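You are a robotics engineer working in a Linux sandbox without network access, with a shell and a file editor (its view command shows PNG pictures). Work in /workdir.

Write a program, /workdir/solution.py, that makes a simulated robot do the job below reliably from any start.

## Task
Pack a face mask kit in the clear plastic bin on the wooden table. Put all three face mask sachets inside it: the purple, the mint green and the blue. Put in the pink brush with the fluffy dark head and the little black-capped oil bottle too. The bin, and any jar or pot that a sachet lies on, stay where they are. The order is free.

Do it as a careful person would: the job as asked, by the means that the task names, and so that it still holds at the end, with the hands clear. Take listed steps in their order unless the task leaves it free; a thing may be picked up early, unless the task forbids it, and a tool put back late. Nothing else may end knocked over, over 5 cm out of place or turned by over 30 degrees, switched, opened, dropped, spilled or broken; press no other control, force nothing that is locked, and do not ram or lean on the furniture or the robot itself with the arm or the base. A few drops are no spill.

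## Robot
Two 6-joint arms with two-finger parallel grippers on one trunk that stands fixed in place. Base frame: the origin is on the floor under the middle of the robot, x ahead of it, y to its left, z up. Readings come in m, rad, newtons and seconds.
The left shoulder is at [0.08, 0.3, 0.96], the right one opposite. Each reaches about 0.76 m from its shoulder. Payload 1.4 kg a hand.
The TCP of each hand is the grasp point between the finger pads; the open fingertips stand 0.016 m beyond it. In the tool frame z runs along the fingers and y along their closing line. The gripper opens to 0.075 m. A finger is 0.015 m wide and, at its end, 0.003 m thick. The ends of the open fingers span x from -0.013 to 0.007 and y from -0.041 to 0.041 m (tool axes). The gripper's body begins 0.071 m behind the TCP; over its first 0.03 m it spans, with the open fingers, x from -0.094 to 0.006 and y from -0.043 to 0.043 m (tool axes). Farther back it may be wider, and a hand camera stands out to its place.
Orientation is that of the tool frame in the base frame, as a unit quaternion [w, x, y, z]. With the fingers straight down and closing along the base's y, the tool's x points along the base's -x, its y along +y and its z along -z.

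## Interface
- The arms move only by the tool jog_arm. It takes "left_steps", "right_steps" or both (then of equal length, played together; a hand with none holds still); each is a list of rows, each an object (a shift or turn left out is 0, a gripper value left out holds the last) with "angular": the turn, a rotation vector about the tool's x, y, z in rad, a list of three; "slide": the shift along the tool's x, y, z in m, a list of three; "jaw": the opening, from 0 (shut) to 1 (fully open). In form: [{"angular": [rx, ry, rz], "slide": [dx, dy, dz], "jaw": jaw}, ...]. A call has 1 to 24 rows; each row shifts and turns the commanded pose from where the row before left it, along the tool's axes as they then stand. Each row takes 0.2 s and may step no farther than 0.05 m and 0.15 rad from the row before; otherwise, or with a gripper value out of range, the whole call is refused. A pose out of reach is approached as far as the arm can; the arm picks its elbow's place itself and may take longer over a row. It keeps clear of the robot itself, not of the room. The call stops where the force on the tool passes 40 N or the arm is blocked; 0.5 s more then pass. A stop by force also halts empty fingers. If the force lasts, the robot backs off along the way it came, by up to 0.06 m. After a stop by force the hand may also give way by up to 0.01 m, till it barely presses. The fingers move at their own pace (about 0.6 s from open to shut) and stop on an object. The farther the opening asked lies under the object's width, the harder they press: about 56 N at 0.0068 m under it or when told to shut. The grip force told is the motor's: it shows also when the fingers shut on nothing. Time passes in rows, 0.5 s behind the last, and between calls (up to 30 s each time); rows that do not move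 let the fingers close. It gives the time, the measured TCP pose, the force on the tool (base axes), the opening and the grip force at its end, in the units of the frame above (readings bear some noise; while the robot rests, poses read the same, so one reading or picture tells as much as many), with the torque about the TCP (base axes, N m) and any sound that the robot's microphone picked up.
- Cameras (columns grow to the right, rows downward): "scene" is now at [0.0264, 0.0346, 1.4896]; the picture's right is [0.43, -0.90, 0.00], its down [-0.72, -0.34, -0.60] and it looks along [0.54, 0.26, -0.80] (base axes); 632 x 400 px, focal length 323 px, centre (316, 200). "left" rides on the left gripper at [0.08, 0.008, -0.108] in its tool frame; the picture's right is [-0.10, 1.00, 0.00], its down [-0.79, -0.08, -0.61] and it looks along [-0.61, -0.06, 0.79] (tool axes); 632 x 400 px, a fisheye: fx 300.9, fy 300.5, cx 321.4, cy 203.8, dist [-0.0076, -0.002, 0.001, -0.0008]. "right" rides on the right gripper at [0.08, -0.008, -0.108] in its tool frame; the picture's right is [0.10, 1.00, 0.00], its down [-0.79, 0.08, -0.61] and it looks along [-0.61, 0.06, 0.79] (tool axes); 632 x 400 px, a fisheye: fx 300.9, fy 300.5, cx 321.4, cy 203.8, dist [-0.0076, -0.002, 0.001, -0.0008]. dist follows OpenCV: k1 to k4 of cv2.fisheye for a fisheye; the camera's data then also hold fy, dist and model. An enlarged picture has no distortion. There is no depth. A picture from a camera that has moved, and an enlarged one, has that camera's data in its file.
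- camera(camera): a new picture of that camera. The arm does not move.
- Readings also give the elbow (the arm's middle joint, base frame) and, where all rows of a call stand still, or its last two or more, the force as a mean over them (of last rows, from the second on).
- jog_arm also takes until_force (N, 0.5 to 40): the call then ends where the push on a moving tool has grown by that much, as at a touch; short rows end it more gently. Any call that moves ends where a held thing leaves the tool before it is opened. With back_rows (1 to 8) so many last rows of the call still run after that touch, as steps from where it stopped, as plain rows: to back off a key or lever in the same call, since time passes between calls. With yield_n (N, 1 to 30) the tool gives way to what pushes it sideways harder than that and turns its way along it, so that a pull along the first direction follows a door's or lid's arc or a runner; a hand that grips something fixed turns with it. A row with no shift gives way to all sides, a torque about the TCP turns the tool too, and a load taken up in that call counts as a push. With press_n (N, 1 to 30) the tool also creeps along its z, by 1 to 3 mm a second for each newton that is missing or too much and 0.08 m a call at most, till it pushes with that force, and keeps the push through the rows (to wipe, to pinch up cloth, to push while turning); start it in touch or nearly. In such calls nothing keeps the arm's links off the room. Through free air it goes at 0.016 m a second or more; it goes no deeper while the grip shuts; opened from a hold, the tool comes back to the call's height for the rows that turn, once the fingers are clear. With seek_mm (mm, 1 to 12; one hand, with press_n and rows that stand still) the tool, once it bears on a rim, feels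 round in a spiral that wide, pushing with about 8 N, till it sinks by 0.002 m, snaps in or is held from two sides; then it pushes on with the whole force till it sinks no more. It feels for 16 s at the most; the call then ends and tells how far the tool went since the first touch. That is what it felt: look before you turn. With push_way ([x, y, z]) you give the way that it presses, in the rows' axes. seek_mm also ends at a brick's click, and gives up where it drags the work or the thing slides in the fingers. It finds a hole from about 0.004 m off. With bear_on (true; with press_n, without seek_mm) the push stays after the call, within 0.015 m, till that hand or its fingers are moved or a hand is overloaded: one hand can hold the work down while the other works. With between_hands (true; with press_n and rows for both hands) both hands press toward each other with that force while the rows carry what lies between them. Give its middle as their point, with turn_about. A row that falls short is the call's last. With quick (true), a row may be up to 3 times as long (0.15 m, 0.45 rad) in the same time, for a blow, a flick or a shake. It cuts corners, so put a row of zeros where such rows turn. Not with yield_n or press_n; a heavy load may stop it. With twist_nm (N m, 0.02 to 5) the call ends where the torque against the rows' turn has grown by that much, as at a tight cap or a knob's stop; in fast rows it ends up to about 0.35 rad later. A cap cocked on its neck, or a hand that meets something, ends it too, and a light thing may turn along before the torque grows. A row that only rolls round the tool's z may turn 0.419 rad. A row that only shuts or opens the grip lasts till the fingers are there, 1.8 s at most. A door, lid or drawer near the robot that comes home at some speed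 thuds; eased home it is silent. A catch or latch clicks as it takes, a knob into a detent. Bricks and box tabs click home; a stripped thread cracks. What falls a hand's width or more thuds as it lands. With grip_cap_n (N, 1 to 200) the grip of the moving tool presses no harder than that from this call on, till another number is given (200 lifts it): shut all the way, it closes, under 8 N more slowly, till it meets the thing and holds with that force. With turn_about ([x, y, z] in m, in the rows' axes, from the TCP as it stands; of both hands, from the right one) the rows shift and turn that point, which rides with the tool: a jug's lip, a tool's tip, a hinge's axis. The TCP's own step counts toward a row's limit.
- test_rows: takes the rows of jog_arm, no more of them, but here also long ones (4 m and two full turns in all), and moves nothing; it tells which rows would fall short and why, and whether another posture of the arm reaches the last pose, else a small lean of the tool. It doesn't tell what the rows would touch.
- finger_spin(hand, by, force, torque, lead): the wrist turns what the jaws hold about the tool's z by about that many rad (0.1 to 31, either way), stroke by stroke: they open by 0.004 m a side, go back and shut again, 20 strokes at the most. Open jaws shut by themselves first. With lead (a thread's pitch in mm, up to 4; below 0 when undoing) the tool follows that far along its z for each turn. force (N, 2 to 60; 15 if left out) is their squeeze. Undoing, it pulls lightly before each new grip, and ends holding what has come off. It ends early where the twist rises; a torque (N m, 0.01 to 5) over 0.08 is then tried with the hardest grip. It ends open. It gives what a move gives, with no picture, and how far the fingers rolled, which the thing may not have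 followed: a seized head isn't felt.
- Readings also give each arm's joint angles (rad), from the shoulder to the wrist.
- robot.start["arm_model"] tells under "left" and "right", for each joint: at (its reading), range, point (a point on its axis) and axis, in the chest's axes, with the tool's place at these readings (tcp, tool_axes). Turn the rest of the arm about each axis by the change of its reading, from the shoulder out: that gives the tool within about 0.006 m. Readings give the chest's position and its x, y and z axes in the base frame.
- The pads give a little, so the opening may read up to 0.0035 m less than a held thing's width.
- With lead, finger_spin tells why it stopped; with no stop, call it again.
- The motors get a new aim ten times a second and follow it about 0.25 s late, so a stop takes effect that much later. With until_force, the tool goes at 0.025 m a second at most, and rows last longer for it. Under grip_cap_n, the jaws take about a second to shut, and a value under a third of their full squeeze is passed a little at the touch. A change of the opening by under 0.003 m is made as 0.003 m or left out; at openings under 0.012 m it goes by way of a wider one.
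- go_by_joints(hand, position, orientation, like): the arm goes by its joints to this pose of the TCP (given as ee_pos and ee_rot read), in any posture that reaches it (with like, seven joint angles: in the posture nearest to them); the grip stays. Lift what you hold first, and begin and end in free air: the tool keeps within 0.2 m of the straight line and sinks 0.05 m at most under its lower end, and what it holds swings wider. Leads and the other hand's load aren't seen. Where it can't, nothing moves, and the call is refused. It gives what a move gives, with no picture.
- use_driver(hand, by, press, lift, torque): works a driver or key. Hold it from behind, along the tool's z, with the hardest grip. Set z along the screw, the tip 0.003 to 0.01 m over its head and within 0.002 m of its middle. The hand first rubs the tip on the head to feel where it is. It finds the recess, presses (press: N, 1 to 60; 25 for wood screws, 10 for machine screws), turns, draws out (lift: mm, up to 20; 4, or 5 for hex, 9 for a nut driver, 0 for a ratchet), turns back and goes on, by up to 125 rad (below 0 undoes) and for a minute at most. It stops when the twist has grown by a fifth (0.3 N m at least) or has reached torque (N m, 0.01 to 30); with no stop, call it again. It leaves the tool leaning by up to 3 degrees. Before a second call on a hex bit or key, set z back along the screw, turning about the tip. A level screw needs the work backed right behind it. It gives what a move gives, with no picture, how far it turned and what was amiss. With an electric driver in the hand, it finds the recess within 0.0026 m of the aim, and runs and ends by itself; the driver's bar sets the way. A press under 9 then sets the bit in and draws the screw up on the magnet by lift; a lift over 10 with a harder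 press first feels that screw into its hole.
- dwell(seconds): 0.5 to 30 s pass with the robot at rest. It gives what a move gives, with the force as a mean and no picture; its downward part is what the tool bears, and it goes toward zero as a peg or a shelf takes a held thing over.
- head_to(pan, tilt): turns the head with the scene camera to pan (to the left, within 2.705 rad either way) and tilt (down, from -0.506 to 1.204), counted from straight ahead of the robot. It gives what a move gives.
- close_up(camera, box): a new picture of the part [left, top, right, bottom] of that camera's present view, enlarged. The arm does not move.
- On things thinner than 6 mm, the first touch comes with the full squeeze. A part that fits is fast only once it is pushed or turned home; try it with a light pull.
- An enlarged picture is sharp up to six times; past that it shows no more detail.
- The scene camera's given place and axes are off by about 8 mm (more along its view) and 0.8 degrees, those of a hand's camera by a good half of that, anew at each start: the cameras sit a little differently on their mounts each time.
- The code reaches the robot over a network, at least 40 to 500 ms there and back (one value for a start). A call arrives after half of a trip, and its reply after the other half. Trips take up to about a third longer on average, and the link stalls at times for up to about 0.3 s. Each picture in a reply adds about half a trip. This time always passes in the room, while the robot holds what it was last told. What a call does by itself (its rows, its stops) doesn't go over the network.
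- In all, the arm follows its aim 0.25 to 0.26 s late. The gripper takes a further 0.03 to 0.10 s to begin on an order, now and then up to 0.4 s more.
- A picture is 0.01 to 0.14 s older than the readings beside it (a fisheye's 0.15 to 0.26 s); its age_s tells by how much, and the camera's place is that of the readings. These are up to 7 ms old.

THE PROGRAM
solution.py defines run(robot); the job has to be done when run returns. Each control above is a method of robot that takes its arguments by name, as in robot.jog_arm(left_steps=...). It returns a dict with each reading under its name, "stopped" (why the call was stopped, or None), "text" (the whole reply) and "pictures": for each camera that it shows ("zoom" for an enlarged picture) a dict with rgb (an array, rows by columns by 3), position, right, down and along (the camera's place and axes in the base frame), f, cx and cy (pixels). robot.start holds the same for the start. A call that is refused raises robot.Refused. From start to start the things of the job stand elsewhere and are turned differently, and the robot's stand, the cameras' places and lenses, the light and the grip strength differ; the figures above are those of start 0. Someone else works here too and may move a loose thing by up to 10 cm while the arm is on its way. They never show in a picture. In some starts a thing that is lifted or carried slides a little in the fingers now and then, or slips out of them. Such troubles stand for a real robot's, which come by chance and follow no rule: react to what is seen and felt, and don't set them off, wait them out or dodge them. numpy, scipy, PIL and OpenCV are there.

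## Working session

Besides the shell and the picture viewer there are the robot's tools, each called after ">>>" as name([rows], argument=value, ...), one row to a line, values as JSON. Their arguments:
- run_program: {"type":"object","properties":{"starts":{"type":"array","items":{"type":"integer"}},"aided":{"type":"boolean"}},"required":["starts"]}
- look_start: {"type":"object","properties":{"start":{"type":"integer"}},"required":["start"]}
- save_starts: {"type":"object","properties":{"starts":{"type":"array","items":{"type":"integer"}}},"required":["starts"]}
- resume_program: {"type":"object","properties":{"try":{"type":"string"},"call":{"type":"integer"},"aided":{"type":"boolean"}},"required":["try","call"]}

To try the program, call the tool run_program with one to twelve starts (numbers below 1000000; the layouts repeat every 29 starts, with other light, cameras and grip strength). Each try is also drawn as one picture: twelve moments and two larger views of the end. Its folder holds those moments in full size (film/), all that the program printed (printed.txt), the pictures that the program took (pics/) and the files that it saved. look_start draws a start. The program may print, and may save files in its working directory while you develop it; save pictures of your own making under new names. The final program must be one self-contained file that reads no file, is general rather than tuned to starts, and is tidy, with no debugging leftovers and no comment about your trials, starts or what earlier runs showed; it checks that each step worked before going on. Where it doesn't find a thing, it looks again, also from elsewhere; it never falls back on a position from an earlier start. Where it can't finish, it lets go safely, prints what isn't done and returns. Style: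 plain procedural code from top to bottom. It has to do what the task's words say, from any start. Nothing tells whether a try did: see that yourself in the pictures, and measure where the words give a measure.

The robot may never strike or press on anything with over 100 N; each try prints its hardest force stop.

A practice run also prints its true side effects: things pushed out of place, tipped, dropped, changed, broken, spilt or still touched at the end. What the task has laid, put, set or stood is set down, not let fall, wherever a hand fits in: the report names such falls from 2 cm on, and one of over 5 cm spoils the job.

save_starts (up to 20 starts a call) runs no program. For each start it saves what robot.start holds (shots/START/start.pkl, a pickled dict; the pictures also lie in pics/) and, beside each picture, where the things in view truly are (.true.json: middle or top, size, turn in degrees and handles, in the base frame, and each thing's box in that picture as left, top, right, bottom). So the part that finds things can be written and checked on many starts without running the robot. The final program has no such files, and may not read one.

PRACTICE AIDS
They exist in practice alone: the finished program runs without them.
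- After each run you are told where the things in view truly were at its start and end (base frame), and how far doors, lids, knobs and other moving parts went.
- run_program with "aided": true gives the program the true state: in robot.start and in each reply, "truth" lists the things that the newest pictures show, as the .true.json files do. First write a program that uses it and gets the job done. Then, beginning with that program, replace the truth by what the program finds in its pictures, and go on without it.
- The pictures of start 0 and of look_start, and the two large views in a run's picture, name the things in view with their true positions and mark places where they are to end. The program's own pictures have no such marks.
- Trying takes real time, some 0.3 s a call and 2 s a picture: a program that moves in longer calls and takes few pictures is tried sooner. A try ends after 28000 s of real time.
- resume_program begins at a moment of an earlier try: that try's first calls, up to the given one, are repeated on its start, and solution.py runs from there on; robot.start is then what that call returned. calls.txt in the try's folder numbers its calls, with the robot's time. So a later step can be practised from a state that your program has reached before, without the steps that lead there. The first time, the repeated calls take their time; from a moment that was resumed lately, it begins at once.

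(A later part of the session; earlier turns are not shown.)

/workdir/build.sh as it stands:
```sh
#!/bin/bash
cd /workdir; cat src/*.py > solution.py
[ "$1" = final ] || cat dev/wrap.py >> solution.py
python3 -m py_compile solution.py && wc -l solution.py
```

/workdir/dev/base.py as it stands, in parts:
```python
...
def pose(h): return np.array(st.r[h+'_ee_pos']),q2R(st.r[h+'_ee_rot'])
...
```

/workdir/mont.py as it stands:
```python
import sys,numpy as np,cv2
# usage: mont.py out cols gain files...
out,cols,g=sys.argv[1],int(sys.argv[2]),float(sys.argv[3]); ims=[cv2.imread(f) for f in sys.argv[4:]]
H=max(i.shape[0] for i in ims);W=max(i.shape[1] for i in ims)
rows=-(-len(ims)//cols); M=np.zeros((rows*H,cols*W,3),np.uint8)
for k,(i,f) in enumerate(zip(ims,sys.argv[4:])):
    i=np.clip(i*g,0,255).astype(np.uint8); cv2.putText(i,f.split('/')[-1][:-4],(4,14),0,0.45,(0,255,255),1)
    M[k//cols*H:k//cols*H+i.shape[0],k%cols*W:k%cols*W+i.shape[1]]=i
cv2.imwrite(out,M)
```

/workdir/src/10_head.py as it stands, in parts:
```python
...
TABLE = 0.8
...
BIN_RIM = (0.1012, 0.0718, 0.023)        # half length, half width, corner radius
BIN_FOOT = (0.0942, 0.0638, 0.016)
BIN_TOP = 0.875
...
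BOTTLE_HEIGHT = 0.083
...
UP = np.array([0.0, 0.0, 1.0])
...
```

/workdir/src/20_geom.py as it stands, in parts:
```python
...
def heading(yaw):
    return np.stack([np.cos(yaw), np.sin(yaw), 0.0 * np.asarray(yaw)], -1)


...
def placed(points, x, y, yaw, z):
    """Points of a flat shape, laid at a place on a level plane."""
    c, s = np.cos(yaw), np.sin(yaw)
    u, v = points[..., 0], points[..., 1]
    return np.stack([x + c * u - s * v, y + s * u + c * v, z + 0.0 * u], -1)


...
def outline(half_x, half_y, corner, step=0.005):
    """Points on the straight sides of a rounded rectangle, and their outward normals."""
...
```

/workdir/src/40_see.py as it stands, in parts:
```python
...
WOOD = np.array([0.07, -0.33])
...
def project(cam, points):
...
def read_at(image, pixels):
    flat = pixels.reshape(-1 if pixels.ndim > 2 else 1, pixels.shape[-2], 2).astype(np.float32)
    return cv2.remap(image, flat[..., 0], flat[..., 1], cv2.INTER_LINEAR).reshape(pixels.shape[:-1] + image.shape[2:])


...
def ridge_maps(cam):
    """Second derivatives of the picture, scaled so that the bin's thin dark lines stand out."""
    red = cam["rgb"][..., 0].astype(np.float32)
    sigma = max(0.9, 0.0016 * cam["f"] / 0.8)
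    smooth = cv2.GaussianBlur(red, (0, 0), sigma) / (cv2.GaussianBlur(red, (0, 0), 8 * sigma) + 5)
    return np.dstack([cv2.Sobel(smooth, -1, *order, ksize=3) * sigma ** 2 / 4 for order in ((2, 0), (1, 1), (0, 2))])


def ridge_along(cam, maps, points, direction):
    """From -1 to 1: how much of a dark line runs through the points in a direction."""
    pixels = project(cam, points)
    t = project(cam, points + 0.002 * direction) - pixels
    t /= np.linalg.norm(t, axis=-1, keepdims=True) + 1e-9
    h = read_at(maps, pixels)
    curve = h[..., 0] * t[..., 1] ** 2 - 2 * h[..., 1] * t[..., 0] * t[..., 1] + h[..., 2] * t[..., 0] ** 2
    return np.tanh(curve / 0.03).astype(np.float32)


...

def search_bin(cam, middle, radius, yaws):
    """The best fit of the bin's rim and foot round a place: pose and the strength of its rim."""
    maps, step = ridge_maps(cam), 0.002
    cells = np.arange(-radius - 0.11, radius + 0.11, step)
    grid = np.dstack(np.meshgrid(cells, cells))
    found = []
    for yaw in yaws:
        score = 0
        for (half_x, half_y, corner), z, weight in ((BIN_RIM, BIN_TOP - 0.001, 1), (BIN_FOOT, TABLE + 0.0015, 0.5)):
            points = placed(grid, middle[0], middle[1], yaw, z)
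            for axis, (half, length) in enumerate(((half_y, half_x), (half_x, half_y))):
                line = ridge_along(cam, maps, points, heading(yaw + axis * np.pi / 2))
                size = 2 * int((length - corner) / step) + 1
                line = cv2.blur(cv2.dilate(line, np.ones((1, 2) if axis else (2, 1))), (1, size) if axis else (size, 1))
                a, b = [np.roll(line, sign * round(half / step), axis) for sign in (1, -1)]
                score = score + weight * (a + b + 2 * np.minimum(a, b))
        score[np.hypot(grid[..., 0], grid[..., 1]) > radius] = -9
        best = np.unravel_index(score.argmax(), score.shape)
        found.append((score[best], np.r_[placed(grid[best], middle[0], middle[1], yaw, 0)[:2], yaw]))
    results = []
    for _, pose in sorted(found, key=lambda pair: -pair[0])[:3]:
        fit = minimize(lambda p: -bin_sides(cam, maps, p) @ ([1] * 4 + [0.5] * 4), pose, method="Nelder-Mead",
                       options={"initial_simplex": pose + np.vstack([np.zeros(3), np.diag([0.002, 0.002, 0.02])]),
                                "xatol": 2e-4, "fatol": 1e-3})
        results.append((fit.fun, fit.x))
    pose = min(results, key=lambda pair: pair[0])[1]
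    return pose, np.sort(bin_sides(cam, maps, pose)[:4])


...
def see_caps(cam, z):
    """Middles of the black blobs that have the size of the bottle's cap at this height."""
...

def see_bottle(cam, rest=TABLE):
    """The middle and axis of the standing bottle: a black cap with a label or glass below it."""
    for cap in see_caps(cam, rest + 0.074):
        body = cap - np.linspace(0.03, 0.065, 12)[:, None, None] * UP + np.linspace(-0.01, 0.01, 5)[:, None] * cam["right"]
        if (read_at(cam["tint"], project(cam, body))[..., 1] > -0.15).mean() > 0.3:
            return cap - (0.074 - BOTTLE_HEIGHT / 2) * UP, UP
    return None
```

View /workdir/start0/pics/000_scene.png

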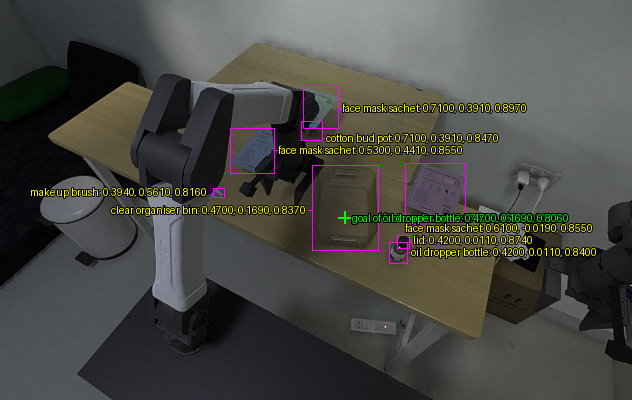

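```bash
cd /workdir && python3 - <<'E'
s=open('src/40_see.py').read()
old=s[s.index('def search_bin'):s.index('    results = []\n')]
new='''def search_bin(cam, middle, radius, yaws):
    """The best fit of the bin's rim and foot round a place: pose and the strength of its rim."""
    maps, step = ridge_maps(cam), 0.002
    cells = np.arange(-radius - 0.11, radius + 0.11, step)
    grid = np.dstack(np.meshgrid(cells, cells))
    levels = []
    for shape, z, weight in ((BIN_RIM, BIN_TOP - 0.001, 1), (BIN_FOOT, TABLE + 0.0015, 0.5)):
        levels.append((shape, weight, *plane_ridges(cam, maps, placed(grid, middle[0], middle[1], 0, z))))
    found = []
    for yaw in yaws:
        score = 0
        turned = (placed(grid, -cells[0], -cells[0], yaw, 0)[..., :2] / step).astype(np.float32)
        for (half_x, half_y, corner), weight, curve, metric in levels:
            for axis, (half, length) in enumerate(((half_y, half_x), (half_x, half_y))):
                line = read_at(line_strength(curve, metric, yaw + axis * np.pi / 2), turned)
                size = 2 * int((length - corner) / step) + 1
                line = cv2.blur(cv2.dilate(line, np.ones((1, 2) if axis else (2, 1))), (1, size) if axis else (size, 1))
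                a, b = [np.roll(line, sign * round(half / step), axis) for sign in (1, -1)]
                score = score + weight * (a + b + 2 * np.minimum(a, b))
        score[np.hypot(grid[..., 0], grid[..., 1]) > radius] = -9
        best = np.unravel_index(score.argmax(), score.shape)
        found.append((score[best], np.r_[placed(grid[best], middle[0], middle[1], yaw, 0)[:2], yaw]))
'''
s=s.replace(old,new)
old=s[s.index('def ridge_along'):s.index('def search_bin')]
new='''def plane_ridges(cam, maps, points):
    """At points of a level plane: quadratic forms that give the curvature across a line of any heading."""
    pixels = project(cam, points)
    (xu, xv), (yu, yv) = [np.moveaxis(project(cam, points + d) - pixels, -1, 0) for d in 0.002 * np.eye(3)[:2]]
    uu, uv, vv = np.moveaxis(read_at(maps, pixels), -1, 0)
    pairs = ((xu, xv, xu, xv), (xu, xv, yu, yv), (yu, yv, yu, yv))
    curve = [uu * av * bv - uv * (au * bv + av * bu) + vv * au * bu for au, av, bu, bv in pairs]
    return np.float32(curve), np.float32([au * bu + av * bv for au, av, bu, bv in pairs])


def line_strength(curve, metric, yaw):
    """From -1 to 1: how much of a dark line runs through each point in this heading."""
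    mix = np.float32([np.cos(yaw) ** 2, np.sin(2 * yaw), np.sin(yaw) ** 2])
    return np.tanh(np.tensordot(mix, curve, 1) / (0.03 * np.tensordot(mix, metric, 1) + 1e-9))


def bin_sides(cam, maps, pose):
    """The line strength on each of the rim's and the foot's four sides."""
    strengths = []
    for shape, z in ((BIN_RIM, BIN_TOP - 0.001), (BIN_FOOT, TABLE + 0.0015)):
        points, normals = outline(*shape, 0.004)
        forms = plane_ridges(cam, maps, placed(points, *pose, z))
        lines = line_strength(*forms, pose[2]), line_strength(*forms, pose[2] + np.pi / 2)
        strengths += [lines[side[1] == 0][(normals == side).all(1)].mean() for side in ((1, 0), (0, 1), (-1, 0), (0, -1))]
    return np.array(strengths)


'''
s=s.replace(old,new)
old=s[s.index('def see_bottle'):]
new='''def see_bottle(cam, rest=TABLE):
    """The middle and axis of the standing bottle: a black cap over a label or glass, on the wood."""
    for cap in see_caps(cam, rest + 0.074):
        body = cap - np.linspace(0.03, 0.065, 12)[:, None, None] * UP + np.linspace(-0.01, 0.01, 5)[:, None] * cam["right"]
        ring = cap - 0.074 * UP + 0.035 * heading(np.linspace(0, 2 * np.pi, 24))
        label = (read_at(cam["tint"], project(cam, body))[..., 1] > -0.15).mean()
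        wood = (np.linalg.norm(read_at(cam["tint"], project(cam, ring)) - WOOD, axis=1) < 0.15).mean()
        if label > 0.3 and wood > 0.35:
            return cap - (0.074 - BOTTLE_HEIGHT / 2) * UP, UP
    return None

'''
s=s.replace(old,new)
open('src/40_see.py','w').write(s)
E
python3 t10.py && ./build.sh
```

```text
[1, 1, 1]
purple [ 0.6103 -0.0431  3.141   0.853 ] 0.9782608695652174
mint [ 0.7119  0.366  -0.0005  0.893 ] 0.9782608695652174
blue [ 0.5321  0.4161 -0.0011  0.851 ] 0.9782608695652174
[ 0.5298  0.4172 -0.0019  0.856 ] [ 0.     -0.0012 -0.0043 -0.0001 -0.0021  0.0016]
(array([0.6282, 0.1479, 1.5139]), array([0.8785, 0.8821, 0.9125, 0.9514], dtype=float32)) 4.636679649353027
(array([0.6267, 0.1467, 1.5164]), array([0.9424, 0.9645, 0.9753, 0.9765], dtype=float32)) [0.627, 0.15, 0.837] 1.5184364492350666
(array([0.409, 0.495, 0.81 ]), array([ 0.541, -0.841,  0.065])) (array([ 0.4186, -0.0116,  0.8415]), array([0., 0., 1.])) wide (array([0.4052, 0.4968, 0.81  ]), array([ 0.5384, -0.8427,  0.065 ])) None [[0.408, 0.496, 0.816], [0.42, -0.009, 0.84]]
[8, 8]
[1, 1, 1]
purple [ 0.5518 -0.2326  3.1344  0.8649] 0.9891304347826086
mint [0.6518 0.1752 3.1384 0.9098] 0.967391304347826
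blue [0.4734 0.2258 3.1385 0.8666] 0.967391304347826
[0.4728 0.2247 3.1374 0.856 ] [ 0.      0.0016  0.0059 -0.0068  0.0014 -0.0011]
(array([ 0.3871, -0.0348,  3.0771]), array([0.8307, 0.884 , 0.9253, 0.9497], dtype=float32)) 4.624239206314087
(array([ 0.3877, -0.0365, -0.0652]), array([0.232 , 0.9888, 0.9961, 0.9997], dtype=float32)) [0.395, -0.036, 0.837] -0.06981317007977318
(array([0.3546, 0.1301, 0.81  ]), array([-0.9998, -0.0221,  0.065 ])) (array([ 0.3609, -0.2037,  0.8415]), array([0., 0., 1.])) wide (array([0.3592, 0.1286, 0.81  ]), array([-0.9996, -0.0275,  0.065 ])) None [[0.358, 0.131, 0.816], [0.37, -0.204, 0.84]]
[8, 8]
[1, 1, 1]
purple [ 0.6147 -0.1582  3.1367  0.8653] 0.967391304347826
mint [0.7168 0.2501 0.0022 0.9031] 0.7717391304347826
blue [0.5381 0.3002 0.0024 0.8588] 0.7717391304347826
[ 0.5306  0.3034 -0.0025  0.856 ] [-0.     -0.0004 -0.0013 -0.0099 -0.0065  0.0048]
(array([0.4618, 0.0354, 0.364 ]), array([0.7707, 0.8443, 0.9244, 0.9861], dtype=float32)) 4.278581857681274
(array([0.4618, 0.0345, 0.3648]), array([0.8012, 0.9958, 0.997 , 0.9995], dtype=float32)) [0.461, 0.042, 0.837] 0.3665191429188092
(array([0.4041, 0.3248, 0.81  ]), array([0.3503, 0.9366, 0.065 ])) (array([ 0.4195, -0.1251,  0.8415]), array([0., 0., 1.])) wide (array([0.4019, 0.3205, 0.81  ]), array([0.3579, 0.9338, 0.065 ])) None [[0.401, 0.329, 0.816], [0.42, -0.118, 0.84]]
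[8, 8]
1105 solution.py
```

>>> run_program(starts=[0,6], aided=true)

```text
start 0: the program ran to its end; ended at 345 s after 186 calls; force stops 0; side effects: face mask sachet was let fall 4 cm into its place; picture: runs/007_start0/film.png
truly, at the start (base frame, m): face mask sachet middle [0.61, -0.019, 0.855], turned -90.0 degrees; clear organiser bin middle [0.47, 0.169, 0.837], turned -68.0 degrees; face mask sachet middle [0.71, 0.391, 0.897], turned -90.0 degrees; face mask sachet middle [0.53, 0.441, 0.855], turned -90.0 degrees; makeup brush middle [0.394, 0.561, 0.816], turned 80.0 degrees; oil dropper bottle middle [0.42, 0.011, 0.84], turned -90.0 degrees; face cream jar middle [0.53, 0.441, 0.825], turned -90.0 degrees; lid middle [0.42, 0.011, 0.874], turned -90.0 degrees; cotton bud pot middle [0.71, 0.391, 0.847], turned -90.0 degrees; clay mask jar middle [0.61, -0.019, 0.825], turned -90.0 degrees
truly, at the end (base frame, m): face mask sachet middle [0.476, 0.173, 0.812]; clear organiser bin middle [0.47, 0.169, 0.837], turned -68.0 degrees; face mask sachet middle [0.456, 0.161, 0.811]; face mask sachet middle [0.448, 0.16, 0.806]; makeup brush middle [0.476, 0.141, 0.83], turned 23.0 degrees; oil dropper bottle middle [0.466, 0.2, 0.853], turned -9.0 degrees
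truly, parts that move: dial turns from 0 (shut) to 355 (open) degrees: 0 at the start, 0 to 0 on the way, 0 at the end

start 6: the program ran to its end; ended at 374 s after 196 calls; force stops 0; side effects: none; picture: runs/007_start6/film.png
truly, at the start (base frame, m): face mask sachet middle [0.61, -0.148, 0.855], turned -90.0 degrees; clear organiser bin middle [0.461, 0.042, 0.837], turned -69.0 degrees; face mask sachet middle [0.71, 0.262, 0.897], turned -90.0 degrees; face mask sachet middle [0.53, 0.312, 0.855], turned -90.0 degrees; makeup brush middle [0.401, 0.329, 0.816], turned 72.0 degrees; oil dropper bottle middle [0.42, -0.118, 0.84], turned -90.0 degrees; lid middle [0.53, 0.312, 0.848], turned -90.0 degrees; face cream jar middle [0.53, 0.312, 0.825], turned -90.0 degrees; lid middle [0.42, -0.118, 0.874], turned -90.0 degrees; lid middle [0.61, -0.148, 0.848], turned -90.0 degrees; clay mask jar middle [0.61, -0.148, 0.825], turned -90.0 degrees; cotton bud pot middle [0.71, 0.262, 0.847], turned -90.0 degrees
truly, at the end (base frame, m): face mask sachet middle [0.457, 0.042, 0.814]; clear organiser bin middle [0.453, 0.041, 0.837], turned -61.0 degrees; face mask sachet middle [0.456, 0.043, 0.81]; face mask sachet middle [0.456, 0.044, 0.806]; makeup brush middle [0.449, 0.066, 0.831], turned 21.0 degrees; oil dropper bottle middle [0.474, 0.018, 0.855], turned -97.0 degrees
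```

View /workdir/runs/007_start0/film.png

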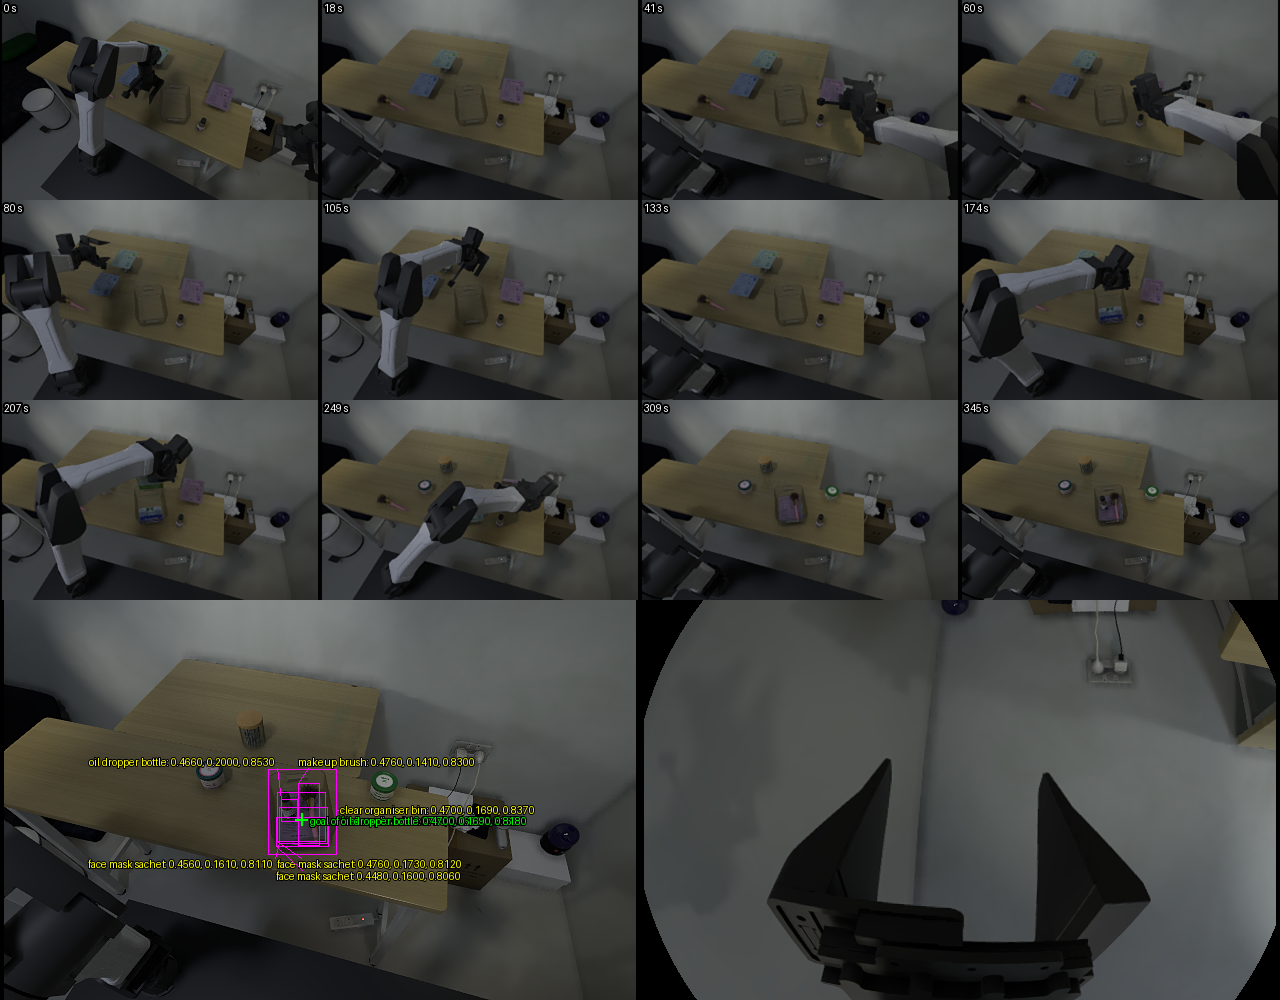

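```bash
cd /workdir && cat runs/007_start0/log.txt | cut -c1-400; echo; cat runs/007_start6/log.txt | cut -c1-400; ls runs/007_start0/pics | grep png | tr '\n' ' '
```

```text
#7 fit_sachet ['blue'] ([0.5406 0.4375 3.1195 0.8694], 0.9348)
#8 fit_sachet ['mint'] ([0.7176 0.3833 3.12   0.9105], 0.9674)
#9 fit_sachet ['purple'] ([ 0.6134 -0.0201  3.1183  0.8588], 0.9891)
things {blue:[0.5441 0.4315 3.1189 0.856 ], blue support:[0.5441 0.4315 0.853 ], mint:[0.7224 0.3773 3.1196 0.898 ], mint support:[0.7224 0.3773 0.895 ], purple:[ 0.6135 -0.0293  3.1196  0.856 ], purple support:[ 0.6135 -0.0293  0.853 ]}
#10 search_bin [] ([0.4787 0.1618 0.364 ], [0.7116 0.9797 0.9921 0.9977])
#11 search_bin [] ([0.4787 0.1612 0.365 ], [0.7993 0.9912 0.9914 0.9994])
#11 see_brush [] ([0.4122 0.5596 0.81  ], [0.2247 0.9744 0.065 ])
#12 see_brush [] ([0.4129 0.5612 0.81  ], [0.2256 0.9742 0.065 ])
#12 see_bottle [] ([0.4238 0.0052 0.8415], [0. 0. 1.])
#13 see_bottle [] ([0.4238 0.0049 0.8415], [0. 0. 1.])
#37 fit_arm ['right'] 0.3148
#63 fit_arm ['left'] 0.5726
#64 plan_sachet ['blue'] (0.8441, left, (-0.2618, 1, 0), (3.142, 0.3316))
#68 fit_sachet ['blue'] ([0.5434 0.4281 3.1135 0.8543], 0.9022)
lifted 0.0015 56.3 [0.4961 0.4326 0.9724]
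way (0, 1, 0.8727, 1.344, 0.044)
#87 search_bin [] ([0.4784 0.1613 0.3712], [0.0074 0.9781 0.9905 0.9985])
#87 plan_sachet ['mint'] (0.5388, left, (0, 1, 0), (3.142, 0.2269))
#91 fit_sachet ['mint'] ([0.7232 0.3748 3.1134 0.8964], 1)
lifted 0.0012 56.2 [0.6756 0.3776 0.9974]
way (0, 1, 0.8727, 1.344, 0.044)
#114 search_bin [] ([0.4789 0.1613 0.3654], [0.5495 0.9843 0.9904 0.9992])
#114 plan_sachet ['purple'] (1.32, left, (0, 1, -0.015), (3.142, 0.4363))
#119 fit_sachet ['purple'] ([ 0.6127 -0.031   3.1183  0.856 ], 0.9022)
lifted 0.0011 57 [ 0.5648 -0.0434  0.969 ]
way (0, 1, 0.8727, 1.344, 0.044)
#139 search_bin [] ([0.4783 0.1617 0.3548], [0.5266 0.9886 0.9899 0.9966])
brush (0.9409, left, [[0.4129 0.5612 0.942 ]
 [0.4129 0.5612 0.817 ]
 [0.488  0.1369 0.942 ]
 [0.488  0.1369 0.837 ]], [..], (1.343, 0.2618, 1, 0.365, [0.488  0.1369 0.    ]))
#144 see_brush [] ([0.4118 0.5606 0.81  ], [0.201  0.9796 0.065 ])
gripped 0.0146
down 0.0146 [0.4889 0.1357 0.8428] [1.3, -0.6, 2.4]
#162 search_bin [] ([0.4784 0.1616 0.3527], [0.4688 0.9896 0.9916 0.9919])
bottle (0.3376, left, [[0.4238 0.0049 0.965 ]
 [0.4238 0.0049 0.84  ]
 [0.4694 0.1855 0.965 ]
 [0.4694 0.1855 0.86  ]], [..], (-1.047, 0.2618, 1, 0.365, [0.4694 0.1855 0.    ]))
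#166 see_bottle [] ([0.4245 0.0034 0.8415], [0. 0. 1.])
gripped 0.031
down 0.0308 [0.4715 0.1853 0.8634] [-3.9, 1.4, 1.5]
#186 search_bin [] ([0.4786 0.1617 0.3531], [0.1681 0.9902 0.9915 0.9921])
cpu 49.17 fix {left:[ 0.0215 -0.0017  0.0077 -0.0188 -0.0018 -0.0367  0.0087 -0.0001  0.0015  0.0072  0.0045 -0.0008 -0.0016  0.0023  0.0021], right:[-0.0239  0.0043  0.0082 -0.0435  0.0052 -0.0127 -0.0155  0.0033  0.0065 -0.0015  0.0003  0.0021 -0.0043  0.0041  0.0029]} [ 0.      0.0007  0.0022 -0.0048  0.011  -0.0079]

#7 fit_sachet ['blue'] ([0.5378 0.2997 0.0027 0.8588], 0.8804)
#8 fit_sachet ['mint'] ([0.7167 0.2497 0.0015 0.903 ], 0.7717)
#9 fit_sachet ['purple'] ([ 0.6143 -0.1585  3.1369  0.8654], 0.9674)
things {blue:[ 0.531   0.3034 -0.0021  0.856 ], blue support:[0.531  0.3034 0.853 ], mint:[ 0.7106  0.2531 -0.0024  0.898 ], mint support:[0.7106 0.2531 0.895 ], purple:[ 0.61   -0.1556  3.1392  0.856 ], purple support:[ 0.61   -0.1556  0.853 ]}
#10 search_bin [] ([0.4621 0.0349 0.3627], [0.833  0.9816 0.9914 0.9975])
#11 search_bin [] ([0.4621 0.0346 0.3624], [0.8267 0.9941 0.9966 0.9994])
#11 see_brush [] ([0.4036 0.3234 0.81  ], [0.3515 0.9362 0.065 ])
#12 see_brush [] ([0.4044 0.3247 0.81  ], [0.3493 0.937  0.065 ])
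#12 see_bottle [] ([ 0.4193 -0.1245  0.8415], [0. 0. 1.])
#13 see_bottle [] ([ 0.4196 -0.1249  0.8415], [0. 0. 1.])
#37 fit_arm ['right'] 0.7207
#63 fit_arm ['left'] 0.6236
#65 plan_sachet ['blue'] (1.903, left, (-0.5236, 1, 0.015), (0, 0.3316))
#70 fit_sachet ['blue'] ([ 0.5286  0.3008 -0.0078  0.8582], 0.7935)
lifted 0.0012 57.5 [0.4807 0.3188 0.978 ]
way (0, 1, 0.8727, 1.344, 0.044)
#94 search_bin [] ([0.4441 0.0495 0.529 ], [0.3289 0.9471 0.9806 0.9941])
#94 plan_sachet ['mint'] (0.5388, left, (0, 1, 0), (0, 0.2269))
#98 fit_sachet ['mint'] ([ 0.7098  0.2522 -0.0024  0.8979], 1)
lifted 0.001 57 [0.6625 0.2533 0.9976]
way (0, 1, 0.8727, 1.344, 0.044)
#120 search_bin [] ([0.4571 0.0335 0.4886], [0.8993 0.9736 0.9884 0.9955])
#120 plan_sachet ['purple'] (1.388, right, (0, 1, -0.015), (3.142, 0.4363))
#124 fit_sachet ['purple'] ([ 0.6095 -0.1554  3.1492  0.856 ], 0.7826)
lifted 0.0014 56.9 [ 0.5611 -0.1702  0.9721]
way (0, 1, 0.8727, 1.344, 0.044)
#144 search_bin [] ([0.4569 0.0332 0.4971], [0.5851 0.7737 0.9729 0.995 ])
brush (0.7556, left, [[0.4044 0.3247 0.942 ]
 [0.4044 0.3247 0.817 ]
 [0.4529 0.0589 0.942 ]
 [0.4529 0.0589 0.837 ]], [..], (1.214, 0, 1, 0.3624, [0.4529 0.0589 0.    ]))
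#149 see_brush [] ([0.4005 0.324  0.81  ], [0.3277 0.9448 0.065 ])
gripped 0.0145
down 0.0144 [0.4533 0.0575 0.837 ] [5.0, -2.2, 0.6]
#170 search_bin [] ([0.4547 0.0332 0.5012], [0.5675 0.7662 0.9653 0.9957])
bottle (0.8666, right, [[ 0.4196 -0.1249  0.965 ]
 [ 0.4196 -0.1249  0.84  ]
 [ 0.4713  0.0103  0.965 ]
 [ 0.4713  0.0103  0.86  ]], [..], (0.5236, 0.5236, 1, 0.3624, [0.4713 0.0103 0.    ]))
#175 see_bottle [] ([ 0.423  -0.1238  0.8415], [0. 0. 1.])
gripped 0.031
down 0.031 [0.4719 0.011  0.859 ] [1.0, 1.1, 0.9]
#196 search_bin [] ([0.4546 0.0332 0.5017], [0.6035 0.7772 0.9684 0.996 ])
cpu 53.39 fix {left:[ 0.0002  0.0078  0.0097  0.0846 -0.008  -0.0088  0.022  -0.0077  0.0035 -0.0002  0.0007  0.0083 -0.0069  0.0009  0.0015], right:[-0.0076  0.021   0.0171 -0.025  -0.028  -0.0545  0.     -0.0073  0.0155  0.0031  0.005   0.0036  0.0075 -0.0036 -0.0056]} [ 0.     -0.0002 -0.0007 -0.0091 -0.0065  0.0049]
000_left.png 000_right.png 000_scene.png 007_scene.png 008_zoom.png 009_zoom.png 010_zoom.png 011_zoom.png 012_zoom.png 014_zoom.png 015_zoom.png 019_right.png 023_right.png 027_right.png 031_right.png 035_right.png 039_right.png 043_right.png 047_right.png 053_left.png 057_left.png 061_left.png 065_left.png 070_left.png 074_left.png 078_left.png 081_left.png 088_left.png 092_left.png 095_left.png 099_left.png 102_left.png 104_left.png 110_zoom.png 115_left.png 124_left.png 126_left.png 130_left.png 132_left.png 135_left.png 141_zoom.png 147_left.png 153_left.png 156_left.png 159_left.png 161_left.png 163_left.png 169_zoom.png 175_left.png 178_left.png 182_left.png 186_left.png 194_zoom.png 199_left.png 204_left.png 210_left.png 213_left.png 221_zoom.png 
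```

```bash
cd /workdir && P=runs/007_start0/pics && python3 mont.py m.png 3 1.8 $P/092_left.png $P/095_left.png $P/099_left.png $P/102_left.png $P/104_left.png $P/110_zoom.png $P/130_left.png $P/132_left.png $P/135_left.png $P/141_zoom.png $P/169_zoom.png $P/221_zoom.png
cat > tr.py <<'E'
import pickle,sys,numpy as np
# prints the changes in truth along a run
np.set_printoptions(precision=3,suppress=True,linewidth=250)
T0,L,St=pickle.load(open(f'runs/{sys.argv[1]}/log.pkl','rb'))
lo=int(sys.argv[2]) if len(sys.argv)>2 else 0; hi=int(sys.argv[3]) if len(sys.argv)>3 else 9999
seen={}
def key(t): return (t['name'],tuple(np.round(np.array(t['centre'])/0.002)),round(t.get('yaw',0)/2))
for t in T0 or []: seen[key(t)]=1
for n,k,st,r in L:
    for t in r.get('truth',[]):
        if key(t) not in seen and t['name']!='lid':
            seen[key(t)]=1
            if lo<=n<=hi: print(n,k,st[-40:],'|',t['name'],t['centre'],t.get('yaw'),t.get('size'),{a:b for a,b in t.items() if a not in('name','centre','yaw','size','box','corners','handles')}, np.array(t['corners']).tolist() if 'corners' in t and len(sys.argv)>4 else '')
E
python3 tr.py 007_start0 60 140 | cut -c1-330; echo; python3 tr.py 007_start6 60 130 | cut -c1-260
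```

```text
60 camera run>calibrate_arm>hand_picture | dial [0.0, -0.62, 0.868] None None {'moves': 'turns', 'axis': [0.0, 0.0, -1.0], 'pivot': [0.0, -0.62, 0.859], 'now': 0.0, 'shut_open': [0.0, 355.0]} 
60 camera run>calibrate_arm>hand_picture | kitchen timer [0.0, -0.62, 0.837] -170.0 [0.062, 0.062, 0.034] {'tilt': 0, 'foot_top_z': [0.82, 0.854]} 
71 jog_arm run>pack_sachet>set_gap>jog | face mask sachet [0.531, 0.441, 0.854] None None {'top_z': 0.863} 
73 jog_arm run>pack_sachet>straight>follow>jog | face mask sachet [0.526, 0.44, 0.924] None None {'top_z': 0.979} 
74 camera run>pack_sachet | face mask sachet [0.525, 0.441, 0.924] None None {'top_z': 0.979} 
75 jog_arm run>pack_sachet>swing>follow>jog | face mask sachet [0.461, 0.215, 1.001] None None {'top_z': 1.086} 
76 jog_arm pack_sachet>settle>straight>follow>jog | face mask sachet [0.46, 0.213, 0.995] None None {'top_z': 1.081} 
77 jog_arm pack_sachet>settle>straight>follow>jog | face mask sachet [0.46, 0.213, 0.991] None None {'top_z': 1.077} 
78 camera run>pack_sachet | face mask sachet [0.46, 0.214, 0.991] None None {'top_z': 1.077} 
79 jog_arm run>pack_sachet>straight>follow>jog | face mask sachet [0.444, 0.188, 0.889] None None {'top_z': 0.977} 
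81 jog_arm run>pack_sachet>straight>follow>jog | face mask sachet [0.427, 0.169, 0.843] None None {'top_z': 0.898} 
83 jog_arm run>pack_sachet>set_gap>jog | face mask sachet [0.431, 0.172, 0.843] None None {'top_z': 0.892} 
84 jog_arm run>pack_sachet>straight>follow>jog | face mask sachet [0.438, 0.159, 0.806] None None {'top_z': 0.809} 
98 jog_arm run>pack_sachet>set_gap>jog | face mask sachet [0.71, 0.392, 0.896] None None {'top_z': 0.903} 
100 jog_arm run>pack_sachet>straight>follow>jog | face mask sachet [0.709, 0.391, 0.952] None None {'top_z': 1.003} 
102 jog_arm run>pack_sachet>swing>follow>jog | face mask sachet [0.496, 0.172, 0.985] None None {'top_z': 1.059} 
103 jog_arm pack_sachet>settle>straight>follow>jog | face mask sachet [0.494, 0.172, 0.979] None None {'top_z': 1.052} 
104 camera run>pack_sachet | face mask sachet [0.495, 0.172, 0.979] None None {'top_z': 1.052} 
105 jog_arm run>pack_sachet>straight>follow>jog | face mask sachet [0.504, 0.169, 0.899] None None {'top_z': 0.96} 
106 camera run>pack_sachet | face mask sachet [0.504, 0.17, 0.899] None None {'top_z': 0.96} 
107 jog_arm run>pack_sachet>straight>follow>jog | face mask sachet [0.456, 0.158, 0.821] None None {'top_z': 0.865} 
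107 jog_arm run>pack_sachet>straight>follow>jog | face mask sachet [0.445, 0.158, 0.806] None None {'top_z': 0.809} 
108 jog_arm pack_sachet>settle>straight>follow>jog | face mask sachet [0.457, 0.158, 0.823] None None {'top_z': 0.868} 
109 camera run>pack_sachet | face mask sachet [0.457, 0.157, 0.823] None None {'top_z': 0.868} 
110 jog_arm run>pack_sachet>set_gap>jog | face mask sachet [0.461, 0.16, 0.824] None None {'top_z': 0.862} 
110 jog_arm run>pack_sachet>set_gap>jog | face mask sachet [0.448, 0.159, 0.806] None None {'top_z': 0.811} 
111 jog_arm run>pack_sachet>straight>follow>jog | face mask sachet [0.454, 0.16, 0.81] None None {'top_z': 0.814} 
124 jog_arm run>pack_sachet>set_gap>jog | face mask sachet [0.608, -0.019, 0.855] None None {'top_z': 0.864} 
126 jog_arm run>pack_sachet>straight>follow>jog | face mask sachet [0.604, -0.018, 0.917] None None {'top_z': 0.972} 
128 jog_arm run>pack_sachet>swing>follow>jog | face mask sachet [0.501, 0.179, 0.987] None None {'top_z': 1.057} 
129 jog_arm pack_sachet>settle>straight>follow>jog | face mask sachet [0.495, 0.181, 0.977] None None {'top_z': 1.047} 
131 jog_arm run>pack_sachet>straight>follow>jog | face mask sachet [0.507, 0.181, 0.889] None None {'top_z': 0.96} 
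133 jog_arm run>pack_sachet>straight>follow>jog | face mask sachet [0.475, 0.172, 0.824] None None {'top_z': 0.867} 
133 jog_arm run>pack_sachet>straight>follow>jog | face mask sachet [0.454, 0.16, 0.811] None None {'top_z': 0.814} 
135 jog_arm run>pack_sachet>set_gap>jog | face mask sachet [0.476, 0.173, 0.824] None None {'top_z': 0.866} 
135 jog_arm run>pack_sachet>set_gap>jog | face mask sachet [0.455, 0.16, 0.811] None None {'top_z': 0.814} 
136 jog_arm run>pack_sachet>straight>follow>jog | face mask sachet [0.474, 0.173, 0.812] None None {'top_z': 0.818} 
136 jog_arm run>pack_sachet>straight>follow>jog | face mask sachet [0.455, 0.16, 0.81] None None {'top_z': 0.813} 

75 jog_arm run>pack_sachet>set_gap>jog | face mask sachet [0.526, 0.312, 0.854] None None {'top_z': 0.859} 
77 jog_arm run>pack_sachet>straight>follow>jog | face mask sachet [0.513, 0.312, 0.927] None None {'top_z': 0.983} 
77 jog_arm run>pack_sachet>straight>follow>jog | face cream jar [0.529, 0.312, 0.825] -89.0 [0.064, 0.064, 0.049] {'tilt': 0, 'foot_top_z': [0.8, 0.849]} 
79 jog_arm run>pack_sachet>swing>follow>jog | face mask sachet [0.483, 0.054, 0.991] None None {'top_z': 1.063} 
80 jog_arm pack_sachet>settle>straight>follow>jog | face mask sachet [0.483, 0.054, 0.988] None None {'top_z': 1.061} 
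81 jog_arm pack_sachet>settle>straight>follow>jog | face mask sachet [0.48, 0.056, 0.982] None None {'top_z': 1.057} 
83 jog_arm run>pack_sachet>straight>follow>jog | face mask sachet [0.514, 0.067, 0.899] None None {'top_z': 0.953} 
85 jog_arm run>pack_sachet>straight>follow>jog | clear organiser bin [0.44, 0.089, 0.857] -67.0 [0.146, 0.206, 0.075] {'tilt': 20, 'foot_top_z': [0.797, 0.917]} 
85 jog_arm run>pack_sachet>straight>follow>jog | face mask sachet [0.489, 0.037, 0.871] None None {'top_z': 0.902} 
86 jog_arm pack_sachet>settle>straight>follow>jog | clear organiser bin [0.442, 0.086, 0.86] -67.0 [0.146, 0.206, 0.075] {'tilt': 24, 'foot_top_z': [0.796, 0.924]} 
86 jog_arm pack_sachet>settle>straight>follow>jog | face mask sachet [0.484, 0.032, 0.866] None None {'top_z': 0.912} 
87 jog_arm pack_sachet>settle>straight>follow>jog | clear organiser bin [0.435, 0.084, 0.838] -59.0 [0.146, 0.206, 0.075] {'tilt': 1, 'foot_top_z': [0.8, 0.877]} 
87 jog_arm pack_sachet>settle>straight>follow>jog | face mask sachet [0.447, 0.064, 0.834] None None {'top_z': 0.887} 
88 jog_arm pack_sachet>settle>straight>follow>jog | clear organiser bin [0.442, 0.058, 0.837] -59.0 [0.146, 0.206, 0.075] {'tilt': 0, 'foot_top_z': [0.8, 0.875]} 
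88 jog_arm pack_sachet>settle>straight>follow>jog | face mask sachet [0.449, 0.058, 0.818] None None {'top_z': 0.856} 
89 camera run>pack_sachet | face mask sachet [0.45, 0.057, 0.818] None None {'top_z': 0.856} 
90 jog_arm run>pack_sachet>set_gap>jog | clear organiser bin [0.443, 0.057, 0.837] -60.0 [0.146, 0.206, 0.075] {'tilt': 0, 'foot_top_z': [0.8, 0.875]} 
90 jog_arm run>pack_sachet>set_gap>jog | face mask sachet [0.451, 0.064, 0.813] None None {'top_z': 0.844} 
91 jog_arm run>pack_sachet>straight>follow>jog | face mask sachet [0.451, 0.061, 0.807] None None {'top_z': 0.813} 
102 jog_arm run>pack_sachet>set_gap>jog | face mask sachet [0.709, 0.262, 0.896] None None {'top_z': 0.902} 
104 jog_arm run>pack_sachet>straight>follow>jog | face mask sachet [0.703, 0.262, 0.953] None None {'top_z': 1.003} 
105 camera run>pack_sachet | face mask sachet [0.703, 0.261, 0.953] None None {'top_z': 1.003} 
106 jog_arm run>pack_sachet>swing>follow>jog | face mask sachet [0.485, 0.052, 0.994] None None {'top_z': 1.064} 
107 jog_arm pack_sachet>settle>straight>follow>jog | face mask sachet [0.482, 0.054, 0.982] None None {'top_z': 1.052} 
108 camera run>pack_sachet | face mask sachet [0.483, 0.055, 0.982] None None {'top_z': 1.052} 
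109 jog_arm run>pack_sachet>straight>follow>jog | face mask sachet [0.497, 0.063, 0.9] None None {'top_z': 0.951} 
111 jog_arm run>pack_sachet>straight>follow>jog | face mask sachet [0.471, 0.049, 0.852] None None {'top_z': 0.896} 
112 jog_arm pack_sachet>settle>straight>follow>jog | clear organiser bin [0.456, 0.041, 0.837] -62.0 [0.146, 0.206, 0.075] {'tilt': 0, 'foot_top_z': [0.8, 0.875]} 
112 jog_arm pack_sachet>settle>straight>follow>jog | face mask sachet [0.465, 0.042, 0.831] None None {'top_z': 0.87} 
112 jog_arm pack_sachet>settle>straight>follow>jog | face mask sachet [0.461, 0.047, 0.806] None None {'top_z': 0.813} 
113 jog_arm pack_sachet>settle>straight>follow>jog | face mask sachet [0.465, 0.041, 0.832] None None {'top_z': 0.87} 
114 jog_arm pack_sachet>settle>straight>follow>jog | face mask sachet [0.466, 0.041, 0.834] None None {'top_z': 0.877} 
114 jog_arm pack_sachet>settle>straight>follow>jog | face mask sachet [0.461, 0.047, 0.807] None None {'top_z': 0.813} 
115 camera run>pack_sachet | face mask sachet [0.466, 0.041, 0.835] None None {'top_z': 0.878} 
116 jog_arm run>pack_sachet>set_gap>jog | face mask sachet [0.466, 0.049, 0.825] None None {'top_z': 0.861} 
117 jog_arm run>pack_sachet>straight>follow>jog | face mask sachet [0.461, 0.047, 0.811] None None {'top_z': 0.817} 
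117 jog_arm run>pack_sachet>straight>follow>jog | face mask sachet [0.462, 0.047, 0.806] None None {'top_z': 0.81} 
128 jog_arm run>pack_sachet>set_gap>jog | face mask sachet [0.607, -0.148, 0.854] None None {'top_z': 0.864} 
129 camera run>pack_sachet | face mask sachet [0.607, -0.148, 0.855] None None {'top_z': 0.864} 
130 jog_arm run>pack_sachet>straight>follow>jog | face mask sachet [0.596, -0.149, 0.922] None None {'top_z': 0.979} 
```

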